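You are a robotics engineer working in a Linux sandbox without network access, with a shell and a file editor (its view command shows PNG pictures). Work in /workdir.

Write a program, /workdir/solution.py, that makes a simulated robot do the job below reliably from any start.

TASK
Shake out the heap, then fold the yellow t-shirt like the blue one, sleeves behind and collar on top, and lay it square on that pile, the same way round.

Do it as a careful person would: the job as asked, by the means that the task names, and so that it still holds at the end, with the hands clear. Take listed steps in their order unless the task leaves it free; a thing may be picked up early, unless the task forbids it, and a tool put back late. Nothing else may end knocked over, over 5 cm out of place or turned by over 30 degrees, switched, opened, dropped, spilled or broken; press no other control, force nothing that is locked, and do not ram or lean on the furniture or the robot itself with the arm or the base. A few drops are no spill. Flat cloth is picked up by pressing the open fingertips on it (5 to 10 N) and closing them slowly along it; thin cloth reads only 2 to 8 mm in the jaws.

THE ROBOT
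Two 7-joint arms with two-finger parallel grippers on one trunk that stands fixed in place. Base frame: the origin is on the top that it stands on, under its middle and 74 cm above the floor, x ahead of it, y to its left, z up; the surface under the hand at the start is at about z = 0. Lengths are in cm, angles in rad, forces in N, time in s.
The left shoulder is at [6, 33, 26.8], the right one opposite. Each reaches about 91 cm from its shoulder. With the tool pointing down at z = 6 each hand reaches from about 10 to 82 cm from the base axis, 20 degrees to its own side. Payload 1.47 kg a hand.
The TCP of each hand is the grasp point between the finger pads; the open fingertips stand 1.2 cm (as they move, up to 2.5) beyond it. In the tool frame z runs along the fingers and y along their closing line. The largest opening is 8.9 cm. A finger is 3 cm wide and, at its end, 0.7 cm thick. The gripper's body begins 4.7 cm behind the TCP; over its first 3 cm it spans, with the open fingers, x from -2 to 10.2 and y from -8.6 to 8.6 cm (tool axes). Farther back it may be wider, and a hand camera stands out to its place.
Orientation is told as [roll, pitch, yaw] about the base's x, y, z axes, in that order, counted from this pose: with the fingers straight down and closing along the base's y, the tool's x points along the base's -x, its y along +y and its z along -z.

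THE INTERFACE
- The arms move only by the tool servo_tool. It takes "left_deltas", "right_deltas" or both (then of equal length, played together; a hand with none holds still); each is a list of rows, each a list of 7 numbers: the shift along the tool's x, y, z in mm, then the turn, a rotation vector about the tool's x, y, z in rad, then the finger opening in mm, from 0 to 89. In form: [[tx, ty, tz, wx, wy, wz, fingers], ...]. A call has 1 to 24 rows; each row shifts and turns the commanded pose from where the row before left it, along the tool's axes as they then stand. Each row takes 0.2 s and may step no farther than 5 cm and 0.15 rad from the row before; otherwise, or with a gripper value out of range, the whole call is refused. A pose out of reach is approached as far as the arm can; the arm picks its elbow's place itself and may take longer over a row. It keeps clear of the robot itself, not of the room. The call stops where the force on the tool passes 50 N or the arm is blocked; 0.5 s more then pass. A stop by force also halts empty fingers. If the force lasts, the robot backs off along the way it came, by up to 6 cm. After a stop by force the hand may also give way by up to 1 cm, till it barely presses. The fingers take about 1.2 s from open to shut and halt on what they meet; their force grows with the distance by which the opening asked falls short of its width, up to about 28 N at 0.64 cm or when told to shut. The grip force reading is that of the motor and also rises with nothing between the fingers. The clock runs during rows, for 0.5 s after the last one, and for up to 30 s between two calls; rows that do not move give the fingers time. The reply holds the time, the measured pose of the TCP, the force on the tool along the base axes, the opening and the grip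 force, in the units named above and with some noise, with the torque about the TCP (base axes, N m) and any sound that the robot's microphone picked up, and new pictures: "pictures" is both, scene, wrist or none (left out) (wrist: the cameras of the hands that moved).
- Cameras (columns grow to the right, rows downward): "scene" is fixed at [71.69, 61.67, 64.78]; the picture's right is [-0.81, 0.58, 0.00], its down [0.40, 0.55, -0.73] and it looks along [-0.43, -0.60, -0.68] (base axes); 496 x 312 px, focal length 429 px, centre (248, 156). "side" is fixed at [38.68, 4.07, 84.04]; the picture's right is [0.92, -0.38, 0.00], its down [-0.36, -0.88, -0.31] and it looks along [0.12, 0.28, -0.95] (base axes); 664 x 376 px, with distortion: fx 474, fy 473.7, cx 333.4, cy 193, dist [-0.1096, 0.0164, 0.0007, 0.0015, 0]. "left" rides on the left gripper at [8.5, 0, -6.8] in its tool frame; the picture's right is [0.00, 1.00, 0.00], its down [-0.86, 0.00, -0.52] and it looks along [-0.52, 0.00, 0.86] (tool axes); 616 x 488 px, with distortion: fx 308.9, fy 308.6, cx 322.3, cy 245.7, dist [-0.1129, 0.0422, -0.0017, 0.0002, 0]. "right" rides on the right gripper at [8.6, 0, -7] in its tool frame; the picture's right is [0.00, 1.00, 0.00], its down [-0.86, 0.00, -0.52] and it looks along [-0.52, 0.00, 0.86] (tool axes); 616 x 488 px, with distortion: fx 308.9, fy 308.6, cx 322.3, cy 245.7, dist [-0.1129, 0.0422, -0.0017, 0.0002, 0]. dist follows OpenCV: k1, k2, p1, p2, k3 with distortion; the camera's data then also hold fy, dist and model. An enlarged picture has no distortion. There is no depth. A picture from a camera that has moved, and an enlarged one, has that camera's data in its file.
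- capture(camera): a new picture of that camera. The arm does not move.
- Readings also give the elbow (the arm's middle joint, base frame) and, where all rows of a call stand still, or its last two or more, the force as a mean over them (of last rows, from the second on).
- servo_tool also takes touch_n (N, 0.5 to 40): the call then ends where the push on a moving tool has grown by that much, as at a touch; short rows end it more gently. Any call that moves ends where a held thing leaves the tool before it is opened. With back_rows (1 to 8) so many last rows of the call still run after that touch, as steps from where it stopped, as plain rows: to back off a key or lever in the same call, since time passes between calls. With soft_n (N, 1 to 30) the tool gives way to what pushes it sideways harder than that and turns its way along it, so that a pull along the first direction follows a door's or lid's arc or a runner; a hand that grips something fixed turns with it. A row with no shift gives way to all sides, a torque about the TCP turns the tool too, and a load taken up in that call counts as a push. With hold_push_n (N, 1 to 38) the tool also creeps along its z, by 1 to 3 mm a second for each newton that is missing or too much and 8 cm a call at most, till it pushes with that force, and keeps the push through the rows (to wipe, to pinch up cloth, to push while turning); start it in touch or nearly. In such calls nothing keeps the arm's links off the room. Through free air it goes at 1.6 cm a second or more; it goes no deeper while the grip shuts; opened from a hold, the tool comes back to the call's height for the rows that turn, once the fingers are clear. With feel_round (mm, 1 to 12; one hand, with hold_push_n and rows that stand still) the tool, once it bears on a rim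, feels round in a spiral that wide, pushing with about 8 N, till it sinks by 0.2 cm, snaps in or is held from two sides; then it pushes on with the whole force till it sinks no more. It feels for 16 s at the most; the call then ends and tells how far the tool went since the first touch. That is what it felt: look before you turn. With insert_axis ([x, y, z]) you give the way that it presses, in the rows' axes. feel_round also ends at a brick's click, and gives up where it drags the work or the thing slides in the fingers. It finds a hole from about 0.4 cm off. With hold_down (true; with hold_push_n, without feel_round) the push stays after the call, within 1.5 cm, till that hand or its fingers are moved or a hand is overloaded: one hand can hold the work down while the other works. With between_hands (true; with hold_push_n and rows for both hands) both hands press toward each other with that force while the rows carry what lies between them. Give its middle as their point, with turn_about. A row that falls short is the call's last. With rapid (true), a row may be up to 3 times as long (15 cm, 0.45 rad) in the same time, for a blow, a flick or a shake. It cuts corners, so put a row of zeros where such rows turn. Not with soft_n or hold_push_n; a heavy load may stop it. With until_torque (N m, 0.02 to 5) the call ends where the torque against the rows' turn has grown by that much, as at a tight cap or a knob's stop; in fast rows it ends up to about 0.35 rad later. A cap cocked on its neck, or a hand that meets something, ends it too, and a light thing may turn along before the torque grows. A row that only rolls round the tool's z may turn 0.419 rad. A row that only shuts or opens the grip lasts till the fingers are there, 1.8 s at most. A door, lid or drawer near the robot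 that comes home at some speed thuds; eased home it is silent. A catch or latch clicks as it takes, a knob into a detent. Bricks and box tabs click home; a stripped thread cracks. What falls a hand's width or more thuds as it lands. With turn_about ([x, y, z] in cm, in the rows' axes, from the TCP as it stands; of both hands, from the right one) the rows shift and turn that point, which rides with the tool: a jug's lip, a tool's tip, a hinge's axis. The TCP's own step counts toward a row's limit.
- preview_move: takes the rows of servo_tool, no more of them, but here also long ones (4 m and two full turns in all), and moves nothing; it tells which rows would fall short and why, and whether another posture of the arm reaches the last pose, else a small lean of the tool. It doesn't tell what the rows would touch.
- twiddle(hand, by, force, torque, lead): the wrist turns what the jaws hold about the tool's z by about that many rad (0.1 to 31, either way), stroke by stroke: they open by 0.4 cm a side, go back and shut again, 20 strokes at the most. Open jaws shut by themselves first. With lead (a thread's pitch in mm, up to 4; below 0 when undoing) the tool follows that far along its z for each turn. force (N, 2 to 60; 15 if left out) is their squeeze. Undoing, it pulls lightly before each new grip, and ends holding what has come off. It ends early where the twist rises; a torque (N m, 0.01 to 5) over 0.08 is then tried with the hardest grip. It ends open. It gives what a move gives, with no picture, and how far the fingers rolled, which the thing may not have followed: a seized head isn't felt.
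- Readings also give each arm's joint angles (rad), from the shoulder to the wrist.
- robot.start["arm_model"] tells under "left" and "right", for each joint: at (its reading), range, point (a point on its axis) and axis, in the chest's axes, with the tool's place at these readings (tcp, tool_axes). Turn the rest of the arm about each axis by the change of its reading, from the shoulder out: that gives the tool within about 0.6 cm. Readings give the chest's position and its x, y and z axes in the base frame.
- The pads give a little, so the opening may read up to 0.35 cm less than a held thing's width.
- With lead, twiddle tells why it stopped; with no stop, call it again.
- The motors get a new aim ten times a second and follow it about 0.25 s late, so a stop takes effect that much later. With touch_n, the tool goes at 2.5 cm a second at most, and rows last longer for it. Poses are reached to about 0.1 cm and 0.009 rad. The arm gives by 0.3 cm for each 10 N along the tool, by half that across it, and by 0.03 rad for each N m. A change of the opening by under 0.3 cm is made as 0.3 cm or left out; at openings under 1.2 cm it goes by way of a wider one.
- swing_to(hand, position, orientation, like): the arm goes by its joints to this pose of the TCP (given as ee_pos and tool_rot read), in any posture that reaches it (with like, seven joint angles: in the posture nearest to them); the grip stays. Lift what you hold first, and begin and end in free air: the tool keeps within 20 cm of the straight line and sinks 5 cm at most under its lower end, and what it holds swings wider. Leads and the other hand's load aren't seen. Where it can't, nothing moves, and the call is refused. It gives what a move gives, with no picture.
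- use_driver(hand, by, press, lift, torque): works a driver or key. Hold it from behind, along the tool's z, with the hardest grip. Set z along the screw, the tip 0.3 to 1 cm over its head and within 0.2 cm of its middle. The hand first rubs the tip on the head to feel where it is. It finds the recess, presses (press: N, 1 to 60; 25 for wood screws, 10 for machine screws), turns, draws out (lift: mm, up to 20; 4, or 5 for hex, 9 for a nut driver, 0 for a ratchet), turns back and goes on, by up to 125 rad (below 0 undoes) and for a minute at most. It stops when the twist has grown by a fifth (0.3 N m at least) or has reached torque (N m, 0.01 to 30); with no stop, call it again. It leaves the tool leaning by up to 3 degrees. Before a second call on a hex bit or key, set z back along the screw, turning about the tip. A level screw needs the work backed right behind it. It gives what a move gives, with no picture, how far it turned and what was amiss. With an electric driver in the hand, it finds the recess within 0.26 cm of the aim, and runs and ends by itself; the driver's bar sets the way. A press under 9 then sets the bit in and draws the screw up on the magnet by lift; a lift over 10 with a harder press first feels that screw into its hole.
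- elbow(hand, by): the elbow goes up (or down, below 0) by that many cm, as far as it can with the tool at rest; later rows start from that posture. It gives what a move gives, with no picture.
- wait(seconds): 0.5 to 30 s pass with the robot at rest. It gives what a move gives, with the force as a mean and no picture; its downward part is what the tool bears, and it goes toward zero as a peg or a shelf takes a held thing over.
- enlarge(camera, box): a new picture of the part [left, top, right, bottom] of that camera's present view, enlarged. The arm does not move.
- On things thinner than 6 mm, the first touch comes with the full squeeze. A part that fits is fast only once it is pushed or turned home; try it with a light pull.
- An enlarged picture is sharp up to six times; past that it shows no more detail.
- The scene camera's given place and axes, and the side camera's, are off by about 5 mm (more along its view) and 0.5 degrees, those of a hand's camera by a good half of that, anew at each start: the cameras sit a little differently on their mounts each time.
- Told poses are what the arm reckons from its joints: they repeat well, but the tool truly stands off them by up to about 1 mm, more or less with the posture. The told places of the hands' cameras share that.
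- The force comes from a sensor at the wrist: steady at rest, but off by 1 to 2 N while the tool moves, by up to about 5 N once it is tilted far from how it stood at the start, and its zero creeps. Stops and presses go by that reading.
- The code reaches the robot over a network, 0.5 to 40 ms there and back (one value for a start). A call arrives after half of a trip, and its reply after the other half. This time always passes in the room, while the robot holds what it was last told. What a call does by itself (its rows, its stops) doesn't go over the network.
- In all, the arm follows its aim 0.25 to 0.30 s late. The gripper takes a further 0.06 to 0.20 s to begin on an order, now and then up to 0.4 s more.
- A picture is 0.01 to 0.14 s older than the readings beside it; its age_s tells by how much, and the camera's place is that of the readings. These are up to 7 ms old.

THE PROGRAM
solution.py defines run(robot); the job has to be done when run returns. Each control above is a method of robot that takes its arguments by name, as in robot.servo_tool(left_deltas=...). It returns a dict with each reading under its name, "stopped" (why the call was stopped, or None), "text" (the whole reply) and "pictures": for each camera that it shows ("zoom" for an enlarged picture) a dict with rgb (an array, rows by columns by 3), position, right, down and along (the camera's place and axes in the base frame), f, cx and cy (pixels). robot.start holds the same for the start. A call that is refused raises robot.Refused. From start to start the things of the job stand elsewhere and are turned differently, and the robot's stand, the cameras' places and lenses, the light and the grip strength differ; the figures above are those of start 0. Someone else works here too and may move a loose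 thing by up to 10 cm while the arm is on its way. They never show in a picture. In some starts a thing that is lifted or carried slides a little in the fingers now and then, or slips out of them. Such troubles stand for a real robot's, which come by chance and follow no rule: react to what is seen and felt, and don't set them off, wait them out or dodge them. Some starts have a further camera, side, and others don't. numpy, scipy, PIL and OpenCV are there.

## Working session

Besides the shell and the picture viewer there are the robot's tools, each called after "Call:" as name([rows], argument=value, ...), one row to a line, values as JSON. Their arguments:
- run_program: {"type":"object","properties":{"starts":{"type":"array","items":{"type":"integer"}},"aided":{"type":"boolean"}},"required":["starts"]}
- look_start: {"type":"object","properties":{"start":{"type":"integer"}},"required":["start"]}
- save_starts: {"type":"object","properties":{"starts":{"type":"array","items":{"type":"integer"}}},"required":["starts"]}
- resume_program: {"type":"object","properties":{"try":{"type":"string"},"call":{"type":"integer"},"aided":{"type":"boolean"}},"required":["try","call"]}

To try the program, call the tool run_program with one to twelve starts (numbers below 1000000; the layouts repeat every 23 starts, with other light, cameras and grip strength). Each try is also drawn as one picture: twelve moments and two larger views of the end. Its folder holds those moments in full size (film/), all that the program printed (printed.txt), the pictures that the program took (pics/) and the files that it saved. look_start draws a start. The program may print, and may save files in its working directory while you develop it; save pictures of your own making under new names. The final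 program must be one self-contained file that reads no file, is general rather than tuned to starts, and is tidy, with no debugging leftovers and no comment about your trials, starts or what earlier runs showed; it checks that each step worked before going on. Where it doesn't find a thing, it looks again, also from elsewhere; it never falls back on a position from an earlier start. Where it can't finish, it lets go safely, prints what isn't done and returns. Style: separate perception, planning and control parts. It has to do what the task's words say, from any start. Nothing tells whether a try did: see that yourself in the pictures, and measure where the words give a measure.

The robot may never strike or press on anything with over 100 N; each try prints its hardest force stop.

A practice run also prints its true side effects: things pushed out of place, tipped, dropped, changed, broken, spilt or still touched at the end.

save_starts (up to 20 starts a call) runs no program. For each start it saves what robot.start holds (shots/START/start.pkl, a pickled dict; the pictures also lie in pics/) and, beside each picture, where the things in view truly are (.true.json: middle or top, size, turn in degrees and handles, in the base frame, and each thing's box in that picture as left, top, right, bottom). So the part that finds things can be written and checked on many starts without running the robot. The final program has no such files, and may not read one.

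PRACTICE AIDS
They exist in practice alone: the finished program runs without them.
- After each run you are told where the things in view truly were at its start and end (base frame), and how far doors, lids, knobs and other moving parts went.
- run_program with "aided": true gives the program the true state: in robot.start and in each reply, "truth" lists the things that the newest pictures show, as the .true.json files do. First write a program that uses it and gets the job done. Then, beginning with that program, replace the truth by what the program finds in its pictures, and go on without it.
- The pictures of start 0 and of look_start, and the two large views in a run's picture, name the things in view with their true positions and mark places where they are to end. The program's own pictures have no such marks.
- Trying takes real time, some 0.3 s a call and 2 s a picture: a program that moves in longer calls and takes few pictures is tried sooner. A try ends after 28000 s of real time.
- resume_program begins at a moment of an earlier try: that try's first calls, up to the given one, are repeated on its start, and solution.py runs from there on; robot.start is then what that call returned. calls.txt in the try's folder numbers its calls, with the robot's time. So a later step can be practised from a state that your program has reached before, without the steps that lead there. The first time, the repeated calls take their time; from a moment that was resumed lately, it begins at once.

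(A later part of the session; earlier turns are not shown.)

```bash
cd /workdir && cat src/50_skills.py
```

```text
class Skills:
    """Looking, pinching, shaking and laying, with one hand or with both."""

    def __init__(self, robot):
        self.hands = Hands(robot)
        self.room = Room({h: self.hands.arm[h].shoulder for h in HANDS}, wall=math.inf)
        self.facing = {h: 0.0 for h in HANDS}

    def poses(self, tips, lean=None, grip=SHUT, slack=2.5, facing=None):
        """A leg that brings the fingertips of some hands to points."""
        facing, lean = facing or self.facing, lean or dict.fromkeys(tips, (0.0, 0.0))
        leg = {h: self.room.pose(h, tip, facing[h], lean[h], grip) for h, tip in tips.items()}
        if max(pose.strain for pose in leg.values()) > slack:
            raise Trouble("a place is out of reach")
        return leg

    def abreast(self, middle, span, by=0.0):
        """A leg that brings the hands side by side round a point, the pair turned about it by an angle."""
        half = at(towards(math.pi / 2 + by) * span / 2, 0.0)
        return self.poses({h: np.add(middle, half * side_of(h)) for h in HANDS},
                          facing={h: facing + by for h, facing in self.facing.items()})

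    def rest(self, hand):
        return self.room.pose(hand, (31, side_of(hand) * 38, 27), 0.0, grip=OPEN)

    def clearing(self, hands):
        """Legs that take empty hands up from the cloth and out to their own sides."""
        low = [h for h in hands if self.hands.tip(h)[2] < 16]
        up = {h: Pose(at(self.hands.pose(h).p, max(11.0, self.hands.pose(h).p[2]))) for h in low}
        aside = {h: self.room.pose(h, (35, side_of(h) * 20, 20), 0.0, grip=OPEN) for h in low}
        return [up, aside] if low else []

    def view(self, hand, eye, target, height):
        """A map of the table from a hand's camera, the other hand out of the way unless it holds something."""
        free = [h for h in HANDS if not self.hands.holds(h)]
        leg = {h: viewing_pose(eye, at(target, 0.0)) if h == hand else self.rest(h) for h in free}
        self.hands.move(*self.clearing(free), leg)
        for h in free:
            self.hands.raise_elbow(h)
            if h != hand and abs(self.hands.reading[h + "_joint angles"][2]) > 1.2:
                self.hands.swing(h, leg[h])
        return TopView(self.hands.picture(hand), height, self.hands.pose(hand))

    def pinch(self, grasps):
        """Takes the cloth over its edges: the inner fingers press and stay, the outer ones close on them."""
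        hands = self.hands
        for hand, grasp in grasps.items():
            self.facing[hand] = grasp.facing
        down = {h: grasp.pose(self.room, h) for h, grasp in grasps.items()}
        if max(pose.strain for pose in down.values()) > 1.0:
            raise Trouble("the cloth is out of reach")

        def above(by):
            return {h: replace(pose, p=pose.p + UP * by) for h, pose in down.items()}

        idle = [h for h in HANDS if h not in grasps and not hands.holds(h)]
        near = {h: self.room.pose(h, (min(pose.p[0], 48), pose.p[1] + side_of(h) * 7, 21), grasps[h].facing, grip=pose.grip)
                for h, pose in down.items() if np.linalg.norm(hands.pose(h).p - pose.p) > 20}
        hands.move(*([{**near, **{h: self.rest(h) for h in idle}}] if near else []),
                   above(8.0), {**above(1.2), "step": 3.0}, {**above(0.0), "step": 0.6})
        if len(grasps) == 1:
            for hand, grasp in grasps.items():
                if grasp.floor > 0:
                    hands.move(above(-grasp.floor), step=0.4, touch_n=4.0)
        here = {h: hands.pose(h) for h in grasps}
        hands.play({h: [Pose(here[h].p + at(grasp.inward, 0) * grasp.opening / 20 * shut, here[h].axes,
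                             grasp.opening * (1 - shut)) for shut in (0, 0, 0.25, 0.5, 0.75, 1, 1)]
                    for h, grasp in grasps.items()}, hold_push_n=7.0)
        weak = [h for h in grasps if hands.reading[h + "_grasp_force"] < 14]
        if weak:
            hands.play({h: [replace(hands.pose(h), grip=grip) for grip in (3.2, SHUT, SHUT)] for h in weak})
        if any(hands.width(h) < grasp.least for h, grasp in grasps.items()):
            self.release({h: -grasp.inward for h, grasp in grasps.items()})
            raise Missed("the fingers did not take the cloth")

    def check_hold(self, holding):
        if not all(self.hands.holds(h) for h in holding):
            raise Trouble("a hand holds no cloth")

    def shake(self, holding, offsets):
        here = {h: self.hands.pose(h) for h in holding}
        self.hands.play({h: [replace(pose, p=pose.p + offset) for offset in np.array(offsets, float)]
                         for h, pose in here.items()}, rapid=True)
        self.check_hold(holding)

    def stretch(self, longest):
        """Draws the hands apart till the cloth between them is taut; returns its span."""
        left, right = (self.hands.tip(h) for h in HANDS)
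        more = longest - np.linalg.norm(left - right)
        if more > 1:
            self.hands.move({h: Pose(self.hands.pose(h).p + unit(left - right) * side_of(h) * more / 2) for h in HANDS},
                            step=0.5, touch_n=2.5)
        self.check_hold(HANDS)
        return np.linalg.norm(self.hands.tip("left") - self.hands.tip("right"))

    def release(self, outwards, way=3.5, rise=1.0):
        """Opens and strokes outwards just over the cloth, which lays down the edge that was held."""
        hands = self.hands
        tips, lean = {h: hands.tip(h) for h in outwards}, {h: hands.pose(h).lean for h in outwards}

        def leg(ahead, height, grip):
            return self.poses({h: tip + at(outwards[h] * ahead, height - 1.5 * abs(hands.pose(h).axes[2, 0]))
                               for h, tip in tips.items()}, lean, grip, slack=np.inf)

        hands.play({h: [replace(hands.pose(h), grip=10 * hands.width(h) + 12)] for h in outwards})
        hands.move({**leg(0.5, 0.6 * rise, 26.0), "step": 1.2}, {**leg(way, rise, 26.0), "step": 1.2}, leg(way, rise + 6, 34.0))
```

```bash
cd /workdir && cat src/60_job.py
```

```text
# ----------------------------------------------------------------------------- the job

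ATTEMPTS, SPREADS = 5, 12
LAST_ATTEMPT_S, LAST_SPREAD_S = 1100.0, 1600.0


class Job(Skills):
    """The steps of the task; each looks first, checks what the one before has left and ends with empty hands."""

    def __init__(self, robot):
        super().__init__(robot)
        self.pile = self.pile_top = self.centre = self.ends = None
        self.shaken = False

    @property
    def shirt_length(self):
        return 2 * self.pile.length + 1.0

    @property
    def shirt_width(self):
        return 0.75 * self.shirt_length

    # ---- finding things

    def survey(self):
        """Finds the wall and the pile, and from them the free part of the table."""
        hands = self.hands
        starts = {h: hands.pose(h).p for h in HANDS}
        hands.move({h: Pose((min(p[0], 36.0), side_of(h) * max(side_of(h) * p[1], 22.0), 30.0)) for h, p in starts.items()})
        hands.swing("right", viewing_pose((36, -30, 44), (33, -38, 0)))
        self.find_wall()
        self.find_pile()
        self.centre = np.array([min(self.room.wall, 72.0) - 34.5, np.clip(self.pile.centre[1] + 43.0, 0.0, 8.0)])

    def find_wall(self):
        for y in (22, 4, 34):
            self.hands.swing("left", viewing_pose((42, y, 42), (50, y, 0)))
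            depth = free_depth(TopView(self.hands.picture("left"), 0.0, self.hands.pose("left")))
            if depth > 62:
                self.room.wall = depth
                return
        raise Trouble("no free table was found to fold the shirt on")

    def find_pile(self):
        """Measures the top shirt of the pile from two places."""
        for y in (-38, -52, -16, 16, 40):
            first = find_pile(self.view(hand_for(y), (36, y + 8, 44), (33, y), 3.0))
            if first is None:
                continue
            x, y = first.centre
            hand = hand_for(y)
            second = find_pile(self.view(hand, (x + 4, y, 38), (x - 1, y), 3.0))
            if second is None or second.cut_off:
                continue
            baseline = np.linalg.norm(np.subtract(first.view.picture["position"], second.view.picture["position"])[:2])
            if first.cut_off or baseline < 12:
                first = find_pile(self.view(hand, (x + 8, y - side_of(hand) * 16, 40), (x, y), 3.0))
            if first is None:
                continue
            top = float(np.clip(height_between(first, second), 1.0, 12.0)) + 0.9
            outline = find_pile(TopView(second.view.picture, top - 0.5, second.view.gripper))
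            if outline is not None:
                self.pile, self.pile_top = folded_box(outline), top
                return
        raise Trouble("the blue shirt was not found")

    def look(self, near=None, eye=54.0, height=0.5):
        """The whole outline of the yellow shirt; where it is not in full view, from other places too."""
        places = [self.centre if near is None else near] + [self.centre + (x, y) for x in (14, -5) for y in (24, -24)]
        for x, y in places:
            for _ in range(3):
                ahead = min(x + 3, 42.0 if eye > 40 else 56.0)
                shape = find_shirt(self.view(hand_for(y), (ahead, y, eye), (x - 0.2 * eye, y), height))
                if shape is None:
                    break
                if not shape.cut_off:
                    return shape
                x, y = (shape.outline.min(axis=0) + shape.outline.max(axis=0)) / 2
            eye = 54.0
        raise Trouble("the yellow shirt was not found")

    def look_at_packet(self, near, axis, floor):
        shape = self.look(near, 36.0 + floor / 2, floor + 2.0)
        return shape, fit_box(shape, axis)

    # ---- shaking out

    def flatten(self):
        """Shakes the shirt out till it lies flat on its face, collar towards the robot."""
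        heaped, by_hem = not self.shaken, 0
        near = self.centre + (16, 22) if heaped else None
        size = self.shirt_length * self.shirt_width
        for _ in range(SPREADS):
            shape = self.look() if near is None else self.look(near, 38.0, 1.0)
            body = find_body(shape, self.shirt_width)
            hem_free = body is not None and body.misfit < 3.0 and shape.area > 0.62 * size
            flat = hem_free and body.length > 0.93 * self.shirt_length and shape.area > 0.85 * size
            face_up, on_pile = shape.printed >= 15, area_of(self.pile.contains(shape.points)) > 4
            ends, self.ends, near = self.ends, None, None
            if flat and self.shaken and not face_up and not on_pile and body.rise[0] < -0.95:
                if by_hem > 2 or min(reach_of_sleeve(shape, body, side)[0] for side in (1, -1)) > 1.5:
                    return shape, body
            if self.hands.time > LAST_SPREAD_S:
                break
            try:
                if on_pile:
                    heaped, by_hem = False, 0
                    self.fetch(shape)
                elif flat and face_up and body.rise[0] < -0.7:
                    self.turn_round(shape, body)
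                elif flat or hem_free and by_hem < 2:
                    self.spread_by_hem(*hem_grasps(shape, body))
                    by_hem += 1
                elif ends is not None:
                    by_hem = 0
                    self.spread_by_apex(shape, ends)
                elif heaped:
                    near = self.spread_by_tips(shape, farthest_tips(shape))
                    heaped = near is not None
                else:
                    by_hem = 0
                    tip = tip_towards(shape, np.linalg.norm(shape.outline - shape.centre, axis=1))
                    self.spread_by_tail(tip_grasp(shape, tip))
            except Trouble:
                self.let_go()
        raise Trouble("the shirt does not lie flat")

    def spread_by_tips(self, shape, tips):
        """Spreads the shirt between two tips, or, if they are out of reach, draws it in and tells where to."""
        left, right = (tip_grasp(shape, tip) for tip in tips)
        by, grasps = squaring_turn(left.spot, right.spot), {}
        for hand, grasp, rival in (("left", left, right), ("right", right, left)):
            later = [((x, self.centre[1] + side_of(hand) * 18, z), by) for x, z in ((15, 35), (55, 1))]
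            grasps[hand], strain = aim_freely(self.room, hand, grasp, later, rival.spot)
            if strain > 0.5:
                return self.draw_in(shape, tips)
        self.pinch(grasps)
        self.spread(0.8 * self.shirt_length, 1.25 * self.shirt_length)
        return None

    def draw_in(self, shape, tips):
        """Drags the shirt by its leading tip to where both hands reach it."""
        way = self.centre + (8, 6) - shape.centre
        for tip in sorted(tips, key=lambda p: -p @ way):
            hand = "left" if tip[1] > self.centre[1] - 5 else "right"
            grasp, strain = aim_freely(self.room, hand, tip_grasp(shape, tip), [(at(tip + way, 1), 0.0)])
            if strain <= 0.5:
                break
        self.pinch({hand: grasp})
        self.hands.move(*(self.poses({hand: at(grasp.spot + share * way, z)})
                          for share, z in ((0.1, 3.0), (1.0, 3.0), (1.05, 0.6))), step=2.5)
        self.release({hand: -grasp.inward})
        return shape.centre + way

    def spread_by_apex(self, shape, ends):
        """Goes on from a shirt that was spread between two ends and does not show its hem."""
        depths = np.abs((shape.outline - ends[0]) @ left_of(unit(ends[1] - ends[0])))
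        apex = tip_towards(shape, depths)
        if depths.max() > 0.55 * self.shirt_length and np.linalg.norm(ends[1] - ends[0]) > 0.95 * self.shirt_length:
            far = tip_towards(shape, np.linalg.norm(shape.outline - apex, axis=1))
            self.spread_by_tips(shape, sorted((apex, far), key=lambda p: -p[1]))
        else:
            self.spread_by_tail(tip_grasp(shape, apex))

    def fetch(self, shape):
        """Takes the shirt off the pile by the tip that lies nearest to the middle of the table."""
        tip = tip_towards(shape, -np.linalg.norm(shape.outline - self.centre - (10, 0), axis=1))
        shape = find_shirt(self.view(hand_for(tip[1]), at(tip, 42), tip - (6, 0), self.pile_top))
        if shape is None:
            raise Missed("the shirt is no longer at the pile")
        grasp = tip_grasp(shape, tip_towards(shape, -np.linalg.norm(shape.outline - tip, axis=1)))
        self.spread_by_tail(replace(grasp, floor=self.pile_top if self.pile.overhang(grasp.spot) < 3.0 else 0.0))

    def spread_by_tail(self, grasp):
        """Dangles the shirt from one tip and spreads it between that and the end that hangs lowest."""
        options = [(*aim_freely(self.room, h, grasp, [(at(self.centre + (0, side_of(h) * 24), 1), 0.0)]), h) for h in HANDS]
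        grasp, _, hand = min(options, key=lambda o: o[1] - 0.01 * side_of(o[2]) * (grasp.edge[1] - self.centre[1]))
        self.pinch({hand: grasp})
        self.trail(hand)
        helper, held = other(hand), self.hands.tip(hand)[:2]
        x, y = self.centre + (0, side_of(helper) * 12)
        shape = find_shirt(self.view(helper, (x + 3, y, 42), (x - 3, y), 0.8))
        if shape is None:
            raise Trouble("the shirt's end was not found")
        distances = np.linalg.norm(shape.outline - held, axis=1)
        if distances.max() < 22:
            raise Trouble("the shirt did not unfold")
        self.pinch({helper: aim_freely(self.room, helper, tip_grasp(shape, tip_towards(shape, distances)))[0]})
        self.spread(0.8 * self.shirt_length, 1.25 * self.shirt_length)

    def trail(self, hand):
        """Shakes the shirt from one hand and draws it out across the table."""
        side, (x, y), hang = side_of(hand), self.centre, 1.25 * self.shirt_length
        start, lean = self.hands.tip(hand), {hand: (0.35, -side * 0.75)}
        up = self.poses({hand: at(start + 0.1 * (at(self.centre, 0) - start), max(start[2], 14.0))})
        self.facing[hand] = -side * 1.0
        self.hands.move({**up, other(hand): self.rest(other(hand))}, self.poses({hand: (x, y + side * 4, 34)}),
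                        self.poses({hand: (x, y - side * 10, hang + 1)}, lean))
        self.shake([hand], [(0, 0, 5), (0, 0, 5), (0, 0, -5), (0, 0, -5)] * 3 + [(0, 0, 0)] * 2)
        self.facing[hand] = -side * math.pi / 2
        self.hands.move(self.poses({hand: (x, y - side * 22, hang - 4)}, lean),
                        self.poses({hand: (x + 2, y + side * 4, 18)}), self.poses({hand: (x + 3, y + side * 24, 2)}))
        self.check_hold([hand])

    def spread_by_hem(self, left, right):
        span, by = np.linalg.norm(left.spot - right.spot), squaring_turn(left.spot, right.spot)
        if not 22 < span < self.shirt_width + 3:
            raise Trouble("the corners of the hem were not found")
        for hand, grasp, rival in (("left", left, right), ("right", right, left)):
            later = [((x, self.centre[1] + side_of(hand) * 14, z), by) for x, z in ((12, 42), (56, 1))]
            aim(self.room, hand, grasp, later, rival.spot)
        self.pinch({"left": left, "right": right})
        self.spread(self.shirt_length - 2.0, span + 2.6)

    def turn_round(self, shape, body):
        """Lays the hem down a quarter turn round, and spreads the shirt with the hands on the other corners."""
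        left, right = (replace(grasp, facing=heading(grasp.inward) - math.pi / 2) for grasp in hem_grasps(shape, body))
        self.pinch({"left": left, "right": right})
        self.facing = dict.fromkeys(HANDS, math.pi / 2)
        x, hang, quarter = self.centre[0], self.shirt_length - 2.0, -math.pi / 2
        way = [(at((left.spot + right.spot) / 2 - (3, 0), 10.0), -squaring_turn(left.spot, right.spot)),
               ((x - 2, 2, hang), 0.0), ((x - 5, 0, hang), quarter / 3), ((x - 6, 0, hang), 2 * quarter / 3)]
        way += [(point, quarter) for point in ((x - 6, 2, hang), (x - 2, 6, 28), (x - 1, 6, 14), (x - 1, 0, 5), (x - 1, -7, 0.7))]
        self.hands.move(*(self.abreast(point, np.linalg.norm(left.spot - right.spot) - 1.0, by) for point, by in way))
        self.check_hold(HANDS)
        far, near = (self.hands.tip(h)[:2] for h in HANDS)
        self.facing, outward = dict.fromkeys(HANDS, 0.0), towards(quarter)
        self.release(dict.fromkeys(HANDS, outward), 4.5, 0.2)
        shape = self.look()
        self.spread_by_hem(*(edge_grasp(shape, end, outward) for end in (near, far)))

    def spread(self, hang, widest):
        """Lifts what both hands hold, shakes it out between them and draws it flat on to the table."""
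        hands, (x, y) = self.hands, self.centre
        left, right = (hands.tip(h)[:2] for h in HANDS)
        middle, span = (left + right) / 2, np.linalg.norm(left - right) - 0.6
        by = squaring_turn(left, right)
        self.facing = {h: facing + by for h, facing in self.facing.items()}

        def both(ahead, z):
            return self.abreast((ahead, y, z), span)

        first, last = at(middle + 0.1 * (self.centre - middle), 10.0), at((0.3 * middle[0] + 0.7 * x, y), 20.0)
        shares = np.linspace(0, 1, 2 + int(abs(by) / 0.4))
        hands.move(*(self.abreast(first + (last - first) * k, span, (k - 1) * by) for k in shares), both(x - 7, hang + 2))
        for _ in range(2):
            span = self.stretch(widest) - 0.5
            self.shake(HANDS, [(5, 0, 3), (5, 0, 3), (-5, 0, -2), (-5, 0, -2)] * 2 + [(0, 0, 0)] * 2)
            if span > 0.8 * widest:
                break
        self.shaken = True
        end = x + self.shirt_length / 2 - 2.0
        start = max(12.0, end - hang - 8.0)
        hands.move(both(start, hang + 2), *(both(start + way, z + 0.7) for way, z in laying_path(hang, end - start)))
        self.check_hold(HANDS)
        self.ends = [hands.tip(h)[:2] for h in HANDS]
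        self.release(dict.fromkeys(HANDS, towards(0.0)), 4.5, 0.2)

    def set_down(self, holding):
        """Brings cloth that hangs from the hands to the middle of the table, and lowers it."""
        hands = self.hands
        middle = np.mean([hands.tip(h) for h in holding], axis=0)
        if middle[2] > 12 and len(holding) == 1:
            free = other(holding[0])
            hands.move(*self.clearing([free]), {free: self.rest(free)})
            self.trail(holding[0])
        elif middle[2] > 12:
            hands.move(*({h: Pose(hands.pose(h).p + at(self.centre + (ahead, 0), z) - middle) for h in holding}
                         for ahead, z in ((0, middle[2]), (12, 5.0))))

    def let_go(self):
        """Sets down whatever the hands still hold, opens them and lifts them off the cloth."""
        hands = self.hands
        holding = [h for h in HANDS if hands.holds(h)]
        with suppress(Trouble):
            hands.play({h: [replace(hands.pose(h), grip=SHUT if h in holding else 40.0)] for h in HANDS})
            if holding:
                self.set_down(holding)
        with suppress(Trouble):
            hands.play({h: [replace(hands.pose(h), grip=40.0)] * 2 for h in HANDS})
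            hands.move({h: Pose(at(hands.pose(h).p, max(18.0, hands.pose(h).p[2]))) for h in HANDS})

    # ---- folding

    @staticmethod
    def insist(step, *arguments):
        """Repeats a step whose pinch missed, each time a little deeper into the cloth."""
        for deeper in (0.0, 0.7):
            with suppress(Missed):
                return step(*arguments, deeper)
        return step(*arguments, 1.4)

    def fold(self, shape, body):
        """Folds a flat shirt; returns the middle of its hem."""
        body = refit_body(shape, body)
        self.ends = None
        self.insist(self.draw_sleeves_out, shape, body)
        for side in (1, -1):
            body = self.insist(self.fold_side, body, side)
        return self.insist(self.fold_in_half, body.rise)

    def draw_sleeves_out(self, shape, body, deeper):
        """Pulls both sleeves apart, which takes the pleats out of the shoulders."""
        if deeper:
            shape = self.look()
        sides = {"left": -1, "right": 1}
        grasps = {h: sleeve_grasp(shape, body, side, deeper) for h, side in sides.items()}
        for hand, grasp in grasps.items():
            aim(self.room, hand, grasp)
        self.pinch(grasps)
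        self.hands.move(self.poses({h: at(grasp.spot, 1.3) for h, grasp in grasps.items()}))
        self.hands.move(self.poses({h: at(body.point(0.73 * body.length, side * 0.545 * self.shirt_length), 0.8)
                                    for h, side in sides.items()}), step=0.5, touch_n=2.5)
        self.check_hold(HANDS)
        self.release({h: left_of(body.rise) * side for h, side in sides.items()}, 3.5, 0.4)

    def fold_over(self, grasps, ends):
        """Pinches edges of the cloth and lays them over to the far side of a fold."""
        self.pinch(grasps)
        paths = {h: folding_path(grasp.spot, ends[h]) for h, grasp in grasps.items()}
        lean = {h: grasp.lean for h, grasp in grasps.items()}
        self.hands.move(*(self.poses(dict(zip(paths, points)), lean) for points in zip(*paths.values())), step=3.0)
        self.check_hold(grasps)
        self.release({h: unit(ends[h][:2] - grasp.spot) for h, grasp in grasps.items()})

    def fold_side(self, body, side, deeper):
        """Folds one side of the body, with its sleeve, on to the back; returns the body as it lay before."""
        shape = self.look()
        if side > 0:
            body = refit_body(shape, body)
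        else:
            body = refit_folded_body(shape, body, side, (body.width + self.pile.width) / 2)
        self.fold_over(*side_fold(self.room, shape, body, side, self.pile.width, deeper))
        return body

    def fold_in_half(self, rise, deeper):
        """Lays the shoulders over on to the hem; returns the middle of that."""
        shape = self.look(height=1.0)
        strip = fit_box(shape, -rise)
        if abs(strip.width - self.pile.width) > 3.0 or strip.length < 0.9 * self.shirt_length:
            raise Trouble("the sides are not folded in to the width of the pile")
        self.fold_over(*half_fold(shape, strip, deeper))
        return strip.point(strip.length / 2)

    # ---- stacking

    def stack(self, hem):
        """Lays the folded shirt on the pile, pats it down and checks the result."""
        self.find_pile()
        self.insist(self.lay_on_pile, hem)
        shape, packet = self.look_at_packet(self.pile.centre, self.pile.axis, self.pile_top)
        reject(stacking_flaws(shape, packet, self.pile), 1.4)
        self.pat(packet)
        shape, packet = self.look_at_packet(self.pile.centre, self.pile.axis, self.pile_top)
        reject(stacking_flaws(shape, packet, self.pile), 1.0)

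    def lay_on_pile(self, hem, deeper):
        """Lifts the folded shirt by two corners and draws it flat on to the pile."""
        pile, reaching = self.pile, other(hand_for(self.pile.centre[1]))
        shape, packet = self.look_at_packet(hem - (pile.length / 2, 0), towards(0.0), 0.0)
        reject(folding_flaws(shape, packet, pile), 1.2)
        grasps = corner_grasps(shape, packet, hem, reaching, deeper)
        spots = {h: packet.local(grasp.spot) for h, grasp in grasps.items()}
        hang = np.mean([along for along, _ in spots.values()]) + packet.length / 2
        clear, across_pile = self.pile_top + hang + 4.0, heading(pile.axis) - side_of(reaching) * math.pi / 2

        def over_table(back, z):
            tips = {h: at(grasp.spot - packet.axis * back, z) for h, grasp in grasps.items()}
            return self.poses(tips, {h: grasp.lean for h, grasp in grasps.items()})

        def over_pile(back, z, tilt):
            """Both hands lean away from the table's edge, and by the tilt also away from the robot."""
            tips = {h: at(pile.point(along + 0.6 - back, across), z) for h, (along, across) in spots.items()}
            lean = {h: towards(across_pile) * (0.5 if h == reaching else 0.3) - pile.axis * tilt for h in HANDS}
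            return self.poses(tips, lean, facing=dict.fromkeys(HANDS, across_pile))

        flying = [over_pile(0.3 * hang, clear, 0.3), over_pile(hang, clear, 0.55)]
        laying = [over_pile(hang - way, self.pile_top + 1.3 + z, 0.55 * z / hang) for way, z in laying_path(hang, hang)]
        self.approach(grasps, reaching)
        self.pinch(grasps)
        self.hands.move(over_table(0.08 * hang, 0.3 * hang), over_table(0.6 * hang, hang), over_table(0.7 * hang, clear),
                        *flying, step=3.0)
        self.check_hold(HANDS)
        self.hands.move(*laying, step=2.0)
        self.check_hold(HANDS)
        self.facing = dict.fromkeys(HANDS, across_pile)
        self.release(dict.fromkeys(HANDS, pile.axis), 4.5, 1.3)

    def approach(self, grasps, first):
        """Brings the hands close to their grasps one after the other, the second by its joints with the elbow up."""
        near = {h: self.room.pose(h, at(grasp.spot + (-3, side_of(h) * 9), 14.0), grasp.facing, grip=OPEN)
                for h, grasp in grasps.items()}
        self.hands.move({first: near[first]})
        with suppress(Trouble):
            self.hands.swing(other(first), near[other(first)])

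    def pat(self, packet):
        """Presses the folded shirt down, spot by spot, with the open fingertips."""
        hand, facing = hand_for(packet.centre[1]), heading(packet.axis)

        def over(spot, height):
            return {hand: self.room.pose(hand, at(spot, self.pile_top + height), facing, grip=55.0)}

        leaving = []
        for along in (-0.39, -0.13, 0.13, 0.39):
            for across in (-0.22, 0.22):
                spot = packet.point(along * packet.length, across * packet.width)
                self.hands.move(*leaving, over(spot, 6.5), over(spot, 1.1), step=3.0)
                leaving = [over(spot, 6.5)]
        self.hands.move(*leaving, step=3.0)


def run(robot):
    job = Job(robot)
    try:
        job.survey()
    except Trouble as trouble:
        print(f"Nothing is done: {trouble}.")
        return
    for _ in range(ATTEMPTS):
        try:
            job.stack(job.fold(*job.flatten()))
            print("The yellow shirt lies folded on the pile.")
            return
        except Trouble as trouble:
            print(f"A step failed: {trouble}.")
            job.let_go()
        if job.hands.time > LAST_ATTEMPT_S:
            break
    print("Not done: the yellow shirt does not lie neatly folded on the pile.")
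```

```bash
cd /workdir && cat dev/dbg.py dev/dbg2.py dev/e10.py mk.sh dev/brief.py; ls runs | tail -15; ls runs/016_start33 | head -20; nproc
```

```text
# ---- development only
import re as _re, time as _time, pickle as _pickle, os as _os, traceback as _tb
_T0 = _time.time()
_LOG = open("log.txt", "a", buffering=1)
def log(*a):
    print(*[np.round(x, 2).tolist() if isinstance(x, (np.ndarray, float)) else x for x in a], file=_LOG)
_call = Hands.call
Hands.n = 0
Hands.truth = None
def _logged(s, control, **a):
    try:
        rep = _call(s, control, **a)
    except Exception as e:
        log("REFUSED", control, e); raise
    s.n += 1
    if rep.get("truth"):
        for t in rep["truth"]:
            if t["name"].startswith("yellow"): s.truth = t
    l = s.reading
    f = lambda v, n=1: ",".join("%.*f" % (n, x) for x in v)
    if control in ("capture", "enlarge"):
        t = s.truth
        log("#%d pic %s" % (s.n, a.get("camera")), *([t["own_corners"], t["neck"], t["lies_open"]] if t else []))
    else:
        opts = {k: v for k, v in a.items() if not k.endswith("deltas") and k not in ("like", "orientation", "position")}
        n = len(a.get("left_deltas") or a.get("right_deltas") or [])
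        hs = [h for h in HANDS if h + "_deltas" in a or a.get("hand") == h or control == "wait"]
        log("#%d %s %d %s t=%.1f w=%.0f" % (s.n, control[:5], n, opts or "", l["t"], _time.time() - _T0), " | ".join("%s p %s F %s w %.2f g %.0f q %s" % (h[0], f(l[h + "_ee_pos"]), f(l[h + "_contact_force"]), l[h + "_width"], l[h + "_grasp_force"], f(l[h + "_joint angles"])) for h in hs), ("STOP " + rep["stopped"][:110]) if rep.get("stopped") else "")
        for line in rep["text"].splitlines():
            if "joints allow" not in line and "mean force" not in line and not line.startswith("stopped in") and not _re.match(r"(t|chest \w+|stopped|(left|right)_(ee_pos|tool_rot|contact_force|torque|width|grasp_force|joint angles|elbow)):", line): log("     !", line[:300])
    return rep
Hands.call = _logged
START = int(_os.getcwd().split("start")[-1].split("_")[0]) if "start" in _os.getcwd() else -1
_views = [0]
def dump(tag, view, shape=None, marks=(), lines=(), truth=None):
    im = np.clip(view.rgb, 0, 255).astype(np.uint8)[..., ::-1].copy()
    im[~view.seen] //= 3
    if shape is not None:
        cv2.polylines(im, [to_cells(shape.outline).round().astype(np.int32)], True, (255, 0, 255), 1)
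    for l in lines: cv2.polylines(im, [to_cells(np.array(l)[:, :2]).round().astype(np.int32)], True, (255, 255, 0), 1)
    for m in marks: cv2.circle(im, tuple(int(v) for v in to_cells(np.array(m[:2]))), 5, (0, 0, 255), 2)
    if truth:
        for k, m in zip("HHSSN", truth["own_corners"] + [truth["neck"]]):
            cv2.putText(im, k, tuple(int(v) for v in to_cells(np.array(m[:2])) + (-5, 5)), 0, 0.5, (255, 0, 0), 2)
    _views[0] += 1
    cv2.imwrite("v%02d_%s.png" % (_views[0], tag), im)
    _pickle.dump((dict(view.picture), view.gripper and (view.gripper.p, view.gripper.axes, view.gripper.grip), truth), open("v%02d_%s.pkl" % (_views[0], tag), "wb"))
def resumed(robot):
    if "arm_model" not in robot.start:
        robot.start["arm_model"] = _pickle.load(open("/workdir/shots/%d/start.pkl" % (START % 23), "rb"))["arm_model"]
    H = Hands(robot)
    for h in HANDS: H.grip[h] = min(89.0, H.width(h) * 10) if H.width(h) > 1.6 else 0.0
    for t in robot.start.get("truth") or []:
        if t["name"].startswith("yellow"): H.truth = t
    return H
def _wrap(name):
    f = getattr(Job, name)
    def g(s, *a, **k):
        log("==", name, *[x for x in a if isinstance(x, (int, float, str))])
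        try: r = f(s, *a, **k)
        except Trouble as e:
            log("== trouble in", name, e); raise
        if name == "find_pile": log("pile", s.pile.centre, s.pile.axis, s.pile.length, s.pile.width, s.pile_top, "wall", s.room.wall)
        return r
    setattr(Job, name, g)
for _n in [n for n in vars(Job) if n.startswith(("spread", "draw", "fold_side", "fold_in", "find_pile", "fetch", "trail", "turn", "let_go", "set_down", "lay", "pat", "stack"))]: _wrap(_n)
_look = Job.look
def _looked(s, *a, **k):
    shape = _look(s, *a, **k)
    b = find_body(shape, s.shirt_width)
    log("== look", _views[0] + 1, "top", (s.hands.truth or {}).get("top_z"), "area", shape.area, "print", shape.printed, *(("w", b.width, "l", b.length, "m", b.misfit, "rise", b.rise, "hem", b.hem) if b else ()))
    dump("look", shape.view, shape, truth=s.hands.truth)
    return shape
Job.look = _looked
_lap = Job.look_at_packet
def _lapped(s, near, axis, floor):
    shape, p = _lap(s, near, axis, floor)
    f = stacking_flaws(shape, p, s.pile) if floor else folding_flaws(shape, p, s.pile)
    log("check", "pile" if floor else "table", s.pile.local(p.centre) if floor else p.centre, wrap(heading(p.axis) - heading(axis)), p.length, p.width, "size/out/square/collar/front/place", np.array(list(f.values())), "top", (s.hands.truth or {}).get("top_z"))
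    return shape, p
Job.look_at_packet = _lapped
_pinch = Skills.pinch
def _pinched(s, grasps):
    for h, g in grasps.items(): log("== pinch", h, g.edge, g.inward, "facing", float(g.facing))
    return _pinch(s, grasps)
Skills.pinch = _pinched
LAST_ATTEMPT_S, LAST_SPREAD_S = 300.0, 560.0
if START % 12 in (3, 7, 11):
    _flatten = Job.flatten
    def _turned(s):
        flat = _flatten(s)
        if not hasattr(s, "turned"):
            s.turned = True
            s.turn_round(*flat)
            flat = _flatten(s)
        return flat
    Job.flatten = _turned
cd /workdir; cat src/*.py dev/dbg.py $@ > solution.py; python3 -m py_compile solution.py; date
"""python3 dev/brief.py RUN [starts] : short story of each try"""
import sys,glob,re
run=sys.argv[1]; ds=sorted(glob.glob(f'/workdir/runs/{run}_start*'),key=lambda d:int(re.findall(r'start(\d+)',d)[0]))
if len(sys.argv)>2: ds=[d for d in ds if re.findall(r'start(\d+)',d)[0] in sys.argv[2].split(',')]
for d in ds:
    out=[]
    for l in open(d+'/log.txt'):
        l=l.rstrip()
        if l.startswith('== look'): out.append('v'+l.split()[2])
        elif l.startswith('== pinch') or l.startswith('== spread ') or l.startswith('== carry') or l.startswith('== find_pile') or l.startswith('== trail') or l.startswith('== stack'): pass
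        elif l.startswith('== trouble'):
            t='!'+l.split(' ',4)[4][:70]
            if not out or out[-1]!=t: out.append(t)
        elif l.startswith('== '): out.append(l[3:].replace('spread_by_','').replace(' 0.0','').replace('draw_sleeves_out','sleeves').replace('fold_','').replace('lay_on_pile','lay'))
        elif l.startswith(('final','TROUBLE','REFUSED','check')): out.append('\n    '+l.replace('size/out/square/collar/front/place ','')[:150]+'\n   ')
        elif 'hold_push' in l and out and out[-1].startswith(('lay','in_half')): out.append('w'+'/'.join(re.findall(r' w (\S+) g',l)))
        elif 'STOP' in l and 'changed by as much' not in l: out.append('STOP'+l.split()[0])
        elif 'would meet' in l: out.append('MEET')
    print(d.split('start')[1]+':',' '.join(out))
015_start21
015_start22
015_start23
016_start24
016_start25
016_start26
016_start27
016_start28
016_start29
016_start30
016_start31
016_start32
016_start33
016_start34
016_start35
calls.txt
film
film.png
log.txt
pics
printed.txt
solution.py
v01_look.pkl
v01_look.png
v02_look.pkl
v02_look.png
v03_look.pkl
v03_look.png
v04_look.pkl
v04_look.png
v05_look.pkl
v05_look.png
v06_look.pkl
v06_look.png
v07_look.pkl
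2
```

```bash
cd /workdir && cat dev/lib.py dev/zoom.py dev/seq.py; cat dev/mock.py
```

```text
import glob,pickle,re,os,cv2,numpy as np,sys
G={'__name__':'sol'}
exec(compile(''.join(open(f).read() for f in sorted(glob.glob('/workdir/src/*.py'))),'sol','exec'),G)
globals().update({k:v for k,v in G.items() if not k.startswith('__')})
def views(pat,height=0.5):
    fs=sorted(glob.glob('/workdir/runs/'+pat+'.pkl'),key=lambda f:(f.split('/')[-2][:3],int(re.findall(r'start(\d+)',f)[0]),f))
    for f in fs:
        pic,g,truth=pickle.load(open(f,'rb'))[:3]
        yield f.split('/')[-2].replace('_start','/')+' '+f.split('/')[-1][1:-4],TopView(pic,height,g and Pose(*g)),truth
def canvas(v):
    im=np.clip(v.rgb,0,255).astype(np.uint8)[...,::-1].copy(); im[~v.seen]//=3; return im
def line(im,pts,c=(255,0,255),closed=False): cv2.polylines(im,[(to_cells(np.array(pts)[:,:2])*8).round().astype(np.int32)],closed,c,1,cv2.LINE_AA,3)
def dot(im,p,c=(0,0,255)): cv2.circle(im,tuple(int(x) for x in to_cells(np.array(p[:2]))),4,c,2)
def crop(im,c,r,name,size=320):
    u,v=to_cells(np.array(c)); n=int(2*r/CELL)
    o=cv2.resize(cv2.getRectSubPix(im,(n,n),(float(u),float(v))),(size,size),interpolation=cv2.INTER_AREA if n>size else cv2.INTER_CUBIC)
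    for k,t in enumerate(name.split('\n')): cv2.putText(o,t,(3,13+15*k),0,0.45,(255,255,255),1)
    return o
def montage(ims,out='a'):
    c=max(1,1600//ims[0].shape[1]); ims=list(ims)
    while len(ims)%c: ims.append(ims[0]*0)
    cv2.imwrite('/workdir/view/'+out+'.png',np.vstack([np.hstack(ims[i:i+c]) for i in range(0,len(ims),c)]))
"""python3 dev/zoom.py size radius 'RUN/start/view[@x,y]' ...  raw picture crops with the pinches that follow"""
import sys,ast; sys.path.insert(0,'/workdir/dev')
from lib import *
size,r=int(sys.argv[1]),float(sys.argv[2]); ims=[]
def fine(pic,c,r,size,h=0.5):
    g=np.linspace(r,-r,size); P=np.dstack([np.repeat((c[0]+g)[:,None],size,1),np.repeat((c[1]+g)[None],size,0),np.full((size,size),h)])
    return cv2.remap(pic['rgb'],project(pic,P).astype(np.float32),None,cv2.INTER_CUBIC)[...,::-1].copy()
for a in sys.argv[3:]:
    a,_,c=a.partition('@'); run,st,k=a.split('/')
    d=glob.glob(f'/workdir/runs/{run}_start{st}')[0]; f=glob.glob(f'{d}/v{int(k):02d}_*.pkl')[0]
    pic,g,truth=pickle.load(open(f,'rb'))[:3]
    if c: c=np.array([float(v) for v in c.split(',')])
    else:
        o=find_shirt(TopView(pic,2.0,g and Pose(*g))).outline; c=(o.min(0)+o.max(0))/2
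    im=fine(pic,c,r,size,6.0 if c[1]<-25 else 1.5 if r<20 else 0.5); px=lambda p:tuple(int(v) for v in ((c[1]+r-p[1])*size/2/r,(c[0]+r-p[0])*size/2/r))
    L=open(d+'/log.txt').read().split(f'== look {int(k)} ')[1].split('== look')[0]
    for m in re.finditer(r'== pinch (\w+) (\[.*?\]) (\[.*?\])',L):
        e,i=np.array(ast.literal_eval(m[2])),np.array(ast.literal_eval(m[3])); cv2.arrowedLine(im,px(e),px(e+2.5*i),(0,0,255),1,cv2.LINE_AA)
    if truth:
        for t,m in zip('HHSSN',truth['own_corners']+[truth['neck']]): cv2.circle(im,px(m),3,(255,0,0),-1)
    cv2.putText(im,a,(3,13),0,0.45,(255,255,255),1); ims.append(im)
montage(ims)
"""rows of looks for each start: python3 dev/seq.py RUN starts [n] [size]"""
import sys; sys.path.insert(0,'/workdir/dev')
from lib import *
run=sys.argv[1]; n=int(sys.argv[3]) if len(sys.argv)>3 else 8; size=1600//n
rows=[]
for st in sys.argv[2].split(','):
    fs=sorted(glob.glob(f'/workdir/runs/{run}_start{st}/v*.png')); ims=[]
    for f in fs:
        im=cv2.imread(f); m=(im[...,0]==255)&(im[...,1]==0)&(im[...,2]==255)
        if m.any():
            ys,xs=np.nonzero(m); c=to_table([(xs.min()+xs.max())/2,(ys.min()+ys.max())/2]); r=max(np.ptp(xs),np.ptp(ys))*CELL/2+3
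        else: c,r=(38,0),30
        ims.append(crop(im,c,max(r,14),f'{st} {os.path.basename(f)[1:-4]}',size))
    while len(ims)%n or not ims: ims.append(np.zeros((size,size,3),np.uint8))
    rows+=ims
montage(rows)
"""kinematic stand-in: checks rows, reach, shelf; draws a fixed polygon"""
import sys, os, pickle, json, numpy as np, cv2, shutil
from scipy.spatial.transform import Rotation as Rot
src=open('/workdir/solution.py').read()
st=int(sys.argv[1]) if len(sys.argv)>1 else 8
d=f'/tmp/mock_start{st}'; shutil.rmtree(d,ignore_errors=True); os.makedirs(d); os.chdir(d)
G={'__name__':'sol'}; exec(compile(src,'/workdir/solution.py','exec'),G)
D=np.diag([-1.,1,-1])
half=[(0,0),(14,0),(14,24),(19.5,22.5),(23.5,31),(14,37),(6,39.5),(0,38.5)]
poly=np.array(half+[(-x,y) for x,y in half[-2:0:-1]],float)
SH=np.stack([61-poly[:,1],poly[:,0]+0],1)
PILE=np.array([float(v) for v in os.environ.get('PILE','0,-9').split(',')]); WALL=71.3; YC=np.clip(PILE[1]+3.5,0,8)
HEAP=np.array([float(v) for v in os.environ.get('HEAP','55,27').split(',')])
SEQ=os.environ.get('SEQ','heap,T,flat,flat,side1,strip,packet,done').split(',')
half=[(0,0),(16,0),(16,24),(20,23.5),(24,33),(6,42),(0,41)]
poly=np.array(half+[(-x,y) for x,y in half[-2:0:-1]],float)
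F=lambda P:np.stack([58-np.array(P,float)[:,1],np.array(P,float)[:,0]+YC],1)
SHAPES=dict(heap=HEAP+np.array([[3,-12.5],[9,-6],[9,2],[5,8],[-5.4,11],[-9,6.5],[-8,-1],[-3,-9]]),T=F([(-16,34),(16,34),(16,9),(24,3),(23,1),(-23,1),(-24,3),(-16,9)]),flat=F(poly),up=F(poly),
  side1=F(np.c_[np.maximum(poly[:,0],-8.8),poly[:,1]]),strip=F(np.c_[np.clip(poly[:,0],-8.8,8.8),np.where(poly[:,1]>30,np.maximum(poly[:,1],40.5),poly[:,1])]),packet=F([(-8.8,-1),(8.8,-1),(8.8,20),(-8.8,20)]),done=np.array([[17,-31],[38,-31],[38,-48],[17,-48.]])+PILE,
  kite=F([(25,2),(-25,2),(-15,32),(-5,28)]),tri=F([(25,2),(-25,2),(0,20)]),tail=F([(24,18),(-24,20),(0,28)]),turned=np.stack([36+poly[:,0],-9+poly[:,1]*0.55],1))
class Refused(Exception): pass
class Mock:
    Refused=Refused
    def __init__(s):
        s.start=pickle.load(open(f'/workdir/shots/{st%23}/start.pkl','rb')); s.r={k:v for k,v in s.start.items() if k not in('pictures','arm_model')}
        s.arm={h:G['Arm'](s.start['arm_model'][h],np.array([0,0,26.8])) for h in('left','right')}
        s.r['truth']=[{'name':'yellow t-shirt','own_corners':[[57,15,0],[57,-15,0],[30,23.5,0],[30,-23.5,0]],'neck':[22.5,0,0],'lies_open':1,'centre':[38,3,0]}]; s.n=0; s.start['truth']=s.r['truth']
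    def pose(s,h): return np.array(s.r[h+'_ee_pos'],float),Rot.from_euler('xyz',s.r[h+'_tool_rot']).as_matrix()@D
    def set(s,h,p,R): s.r[h+'_ee_pos']=list(p); s.r[h+'_tool_rot']=list(Rot.from_matrix(R@D).as_euler('xyz'))
    def check(s,h,p,R,warn):
        q,e=s.arm[h].posture(p,R); s.r[h+'_joint angles']=list(q)
        tcp,T,P,A=s.arm[h].forward(q)
        if e>0.3: warn.setdefault(h+' reach',(p.round(1),R[:,2].round(2),round(e,1),q.round(2)))
        if abs(q[6])>2.85 and s.n>1: warn.setdefault(h+' q7',(p.round(1),q.round(2)))
        if q[3]>3.06: warn.setdefault(h+' q4',(p.round(1),q.round(2)))
        balls=[(p+R@[0,0,-27],5.5),(P[4],6),(p+R@[8.5,0,-7.5],3),(p+R@[0,0,-12],5.5),(p+R@[0,0,-20],5),((P[3]+P[4])/2,6),(P[3],7)]
        for c,r in balls:
            if np.hypot(max(0,50.5-c[0]),max(0,62-c[2]))<r: warn.setdefault(h+' shelf',(p.round(1),c.round(1)))
            if c[0]+r>WALL: warn.setdefault(h+' wall',(p.round(1),c.round(1)))
            if c[2]-r<0: warn.setdefault(h+' table',(p.round(1),c.round(1)))
            if c[2]+r>82: warn.setdefault(h+' high',(p.round(1),c.round(1)))
            if np.hypot(c[0],c[1])<r+6: warn.setdefault(h+' pole',(p.round(1),c.round(1)))
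        s.balls[h]=balls
        if len(s.balls)==2 and (h=='right' or not s.both):
            m=min(np.linalg.norm(a-b)-ra-rb for a,ra in s.balls['left'] for b,rb in s.balls['right'])
            if m<1: warn.setdefault('arms',(h,p.round(1),round(m,1)))
    both=False; balls={}; k=0; was=False
    def stage(s): return SEQ[min(s.k,len(SEQ)-1)]
    def shape(s): return SHAPES[s.stage()]
    def rep(s,dt,**k):
        s.n+=1; s.r['t']+=dt; return dict(s.r,stopped=None,text='',**k)
    def servo_tool(s,left_deltas=None,right_deltas=None,rapid=False,**kw):
        warn={}; rows={h:r for h,r in(('left',left_deltas),('right',right_deltas)) if r}
        n=len(next(iter(rows.values()))); assert 1<=n<=24 and all(len(r)==n for r in rows.values())
        json.dumps(kw); s.both=len(rows)==2
        for i in range(n):
            for h,rr in rows.items():
                r=rr[i]; k=3 if rapid else 1; p,R=s.pose(h)
                if np.linalg.norm(r[:3])>50*k or np.linalg.norm(r[3:6])>0.15*k or not 0<=r[6]<=89: raise Refused(f'row {i} {h} {np.round(r,3)}')
                p=p+R@r[:3]/10; R=R@Rot.from_rotvec(r[3:6]).as_matrix(); s.set(h,p,R); s.r[h+'_width']=max(r[6]/10,0.45); s.r[h+'_grasp_force']=25 if r[6]<3 else 0
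                if i%2==(n-1)%2: s.check(h,p,R,warn)
        now=any(s.r[h+'_width']<0.5 for h in s.arm)
        if s.was and not now: s.k+=1
        s.was=now
        for k,v in warn.items(): print('call',s.n+1,k,*v)
        return s.rep(n*0.2+0.5)
    def swing_to(s,hand,position,orientation,like=None):
        s.set(hand,np.array(position),Rot.from_euler('xyz',orientation).as_matrix()@D); w={}; s.check(hand,*s.pose(hand),w)
        for k,v in w.items(): print('swing',k,*v)
        return s.rep(4)
    def elbow(s,hand,by): return s.rep(1)
    def wait(s,seconds): return s.rep(seconds)
    def preview_move(s,**k): return s.rep(0)
    def capture(s,camera):
        pic=dict(s.start['pictures'][camera])
        if camera in s.arm:
            p,R=s.pose(camera); pic.update(position=p+R@[8.5,0,-6.8],right=R@[0,1,0],down=R@[-.856,0,-.517],along=R@[-.517,0,.856])
            im=np.zeros_like(pic['rgb']); im[:]=(180,145,110)
            for P,z,c in((np.array([[17,-31],[38,-31],[38,-35],[36.5,-39.5],[38,-44],[38,-48],[17,-48.]])+PILE,3.5,(60,120,200)),(s.shape(),0.3,(200,160,30)))+((((np.array([[30,-4],[38,-4],[38,4],[30,4.]])+[0,YC],0.3,(40,60,140)),)) if s.stage()=='up' else ())+((np.array([[31,-36],[36,-36],[36,-43],[31,-43.]])+PILE,3.5,(45,95,165)),(np.array([[WALL,-70],[90,-70],[90,60],[WALL,60.]]),0,(110,140,120))):
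                P=np.vstack([np.linspace(a,b,16) for a,b in zip(P,np.roll(P,-1,0))])
                uv=G['project'](pic,np.c_[P,np.full(len(P),z)]); uv=uv[uv[:,0]>-3e3]
                if len(uv)>2: cv2.fillPoly(im,[uv.astype(np.int32)],c)
            pic['rgb']=im
        return s.rep(0.05,pictures={camera:pic})
G['reject']=lambda *a:None; G['ATTEMPTS']=1; G['SPREADS']=6
m=Mock(); G['run'](m); print('done calls',m.n,'t',round(m.r['t']))
```

```bash
cd /workdir && grep -n -A26 "== stack" runs/016_start33/log.txt | cut -c1-260; echo; sed -n 76,92p runs/016_start33/calls.txt | cut -c1-150
```

```text
100:== stack
101-== find_pile
102-#69 servo 17  t=170.2 w=1346 l p 31.2,38.0,28.3 F 0.3,-0.1,0.0 w 8.87 g 0 q 0.5,-0.9,-0.5,2.5,-0.4,1.5,0.2 | r p 31.6,-31.9,34.1 F 0.1,0.7,0.5 w 8.87 g 0 q -0.2,-1.3,0.3,2.7,0.2,1.2,-0.2 
103-#70 elbow 0 {'hand': 'left', 'by': 30.0} t=171.4 w=1347 l p 31.2,38.0,28.3 F 0.2,-0.1,0.0 w 8.87 g 0 q 0.1,-0.8,-0.2,2.5,-0.2,1.4,-0.0 
104-     ! left hand out of reach, approached as far as the arm can: row 1
105-#71 pic right [[58.1, -0.1, 0.6], [57.3, -2.7, 1.0], [50.2, 3.8, 1.2], [48.4, -0.7, 0.7]] [58.8, -1.8, 0.3] 0.24
106-#72 servo 5  t=174.1 w=1352 l p 30.9,38.0,28.2 F 0.2,0.0,-0.2 w 8.87 g 0 q 0.1,-0.8,-0.2,2.5,-0.2,1.4,-0.0 | r p 27.2,-48.0,28.3 F -0.2,0.5,0.2 w 8.87 g 0 q -0.4,-1.2,-0.3,2.8,-0.1,1.2,-0.6 
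107-#73 pic right [[58.1, -0.1, 0.6], [57.3, -2.7, 1.0], [50.2, 3.8, 1.2], [48.4, -0.7, 0.7]] [58.8, -1.8, 0.3] 0.24
108-#74 servo 4  t=176.3 w=1356 l p 30.9,38.1,28.1 F 0.0,-0.1,-0.3 w 8.87 g 0 q 0.1,-0.8,-0.2,2.5,-0.2,1.4,-0.0 | r p 30.7,-35.8,31.3 F -0.1,0.3,0.8 w 8.87 g 0 q -0.3,-1.3,0.3,2.8,0.0,1.2,-0.2 
109-#75 pic right [[58.1, -0.1, 0.6], [57.3, -2.7, 1.0], [50.2, 3.8, 1.2], [48.4, -0.7, 0.7]] [58.8, -1.8, 0.3] 0.24
110-pile [27.68, -48.69] [1.0, 0.04] 20.38 16.91 4.14 wall 71.2
111-== lay_on_pile 0.0
112-#76 servo 10  t=179.2 w=1360 l p 44.5,-0.2,26.9 F -0.3,-0.3,0.1 w 8.87 g 0 q 0.3,-0.0,0.5,2.0,-0.2,1.0,0.9 | r p 31.0,-38.0,28.1 F 0.1,-0.1,0.2 w 8.87 g 0 q -0.4,-0.8,0.1,2.5,0.1,1.4,-0.3 
113-#77 elbow 0 {'hand': 'left', 'by': 30.0} t=180.0 w=1361 l p 44.5,-0.1,27.0 F 0.0,-0.2,0.0 w 8.87 g 0 q 0.3,-0.0,0.5,2.0,-0.2,1.0,0.9 
114-     ! left hand out of reach, approached as far as the arm can: row 1
115-#78 pic left [[58.1, -0.1, 0.6], [57.3, -2.7, 1.0], [50.2, 3.8, 1.2], [48.4, -0.7, 0.7]] [58.8, -1.8, 0.3] 0.24
116-== look 7 top 3.8 area 315.48 print 40.28 w 19.61 l 15.81 m 4.99 rise [-0.01, -1.0] hem [48.78, 7.59]
117-check table [48.8, -0.3] 0.0 20.0 15.8 size/out/square/collar/front/place [0.45, 0.56, 0.28, 0.62, 0.5] top 3.8
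118-#79 servo 12  t=183.5 w=1365 l p 50.9,15.0,15.2 F -0.3,0.3,-0.1 w 8.87 g 0 q 0.1,0.1,0.3,2.1,-0.1,0.9,-1.1 
119-#80 swing 0 {'hand': 'right'} t=186.7 w=1369 r p 51.0,-15.9,15.2 F -0.1,0.3,0.3 w 8.87 g 0 q 0.3,0.1,0.1,2.1,-0.0,0.9,1.9 
120-== pinch left [58.1, 5.9] [-1.0, -0.0] facing -1.57
121-== pinch right [58.5, -6.9] [-1.0, -0.0] facing -1.57
122-#81 servo 9  t=189.1 w=1383 l p 57.0,6.5,3.4 F -0.1,0.5,0.5 w 5.95 g 0 q 0.1,0.6,0.4,1.9,0.2,0.6,-1.3 | r p 57.1,-7.0,3.1 F 0.1,0.1,2.9 w 6.39 g 1 q 0.4,0.6,0.0,1.8,0.0,0.7,2.0 
123-#82 servo 7 {'hold_push_n': 7.0} t=191.7 w=1423 l p 54.2,6.2,3.1 F 1.0,0.5,5.9 w 0.71 g 23 q 0.1,0.5,0.4,2.0,0.2,0.5,-1.3 | r p 54.2,-7.0,3.4 F -0.6,-0.9,9.6 w 0.65 g 17 q 0.5,0.5,0.0,2.0,0.0,0.6,2.0 
124-#83 servo 24  t=198.4 w=1520 l p 31.6,-32.8,25.7 F -0.1,1.5,-0.7 w 0.68 g 22 q 0.7,0.6,0.6,1.4,0.0,0.8,-0.4 | r p 32.4,-46.2,25.8 F 0.0,-0.3,0.6 w 0.56 g 28 q 0.1,-0.5,-0.3,2.4,-0.4,1.5,1.5 
125-#84 servo 7  t=200.5 w=1552 l p 19.3,-41.7,26.0 F 0.2,0.7,-0.7 w 0.68 g 22 q 0.9,0.9,0.7,1.0,0.1,1.0,-0.3 | r p 19.8,-54.9,26.1 F 0.3,0.7,0.2 w 0.53 g 28 q 0.0,-0.6,-0.4,2.5,-0.7,1.7,1.3 
126-#85 servo 13  t=203.6 w=1613 l p 33.1,-41.1,8.3 F 0.0,0.6,0.6 w 0.65 g 21 q 1.0,1.1,0.4,1.1,-0.2,0.6,-0.3 | r p 33.6,-54.4,8.2 F -0.2,0.7,1.6 w 0.47 g 28 q 0.0,-0.2,-0.6,2.7,-0.8,0.5,1.6 

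76 179.2 s servo_tool
77 180.0 s elbow
78 180.1 s capture
79 183.5 s servo_tool
80 186.7 s swing_to
81 189.1 s servo_tool
82 191.7 s servo_tool
83 198.4 s servo_tool
84 200.5 s servo_tool
85 203.6 s servo_tool
86 204.8 s servo_tool
87 206.9 s servo_tool
88 212.5 s servo_tool
89 214.2 s elbow
90 214.3 s capture
91 216.7 s servo_tool
92 218.7 s servo_tool
```

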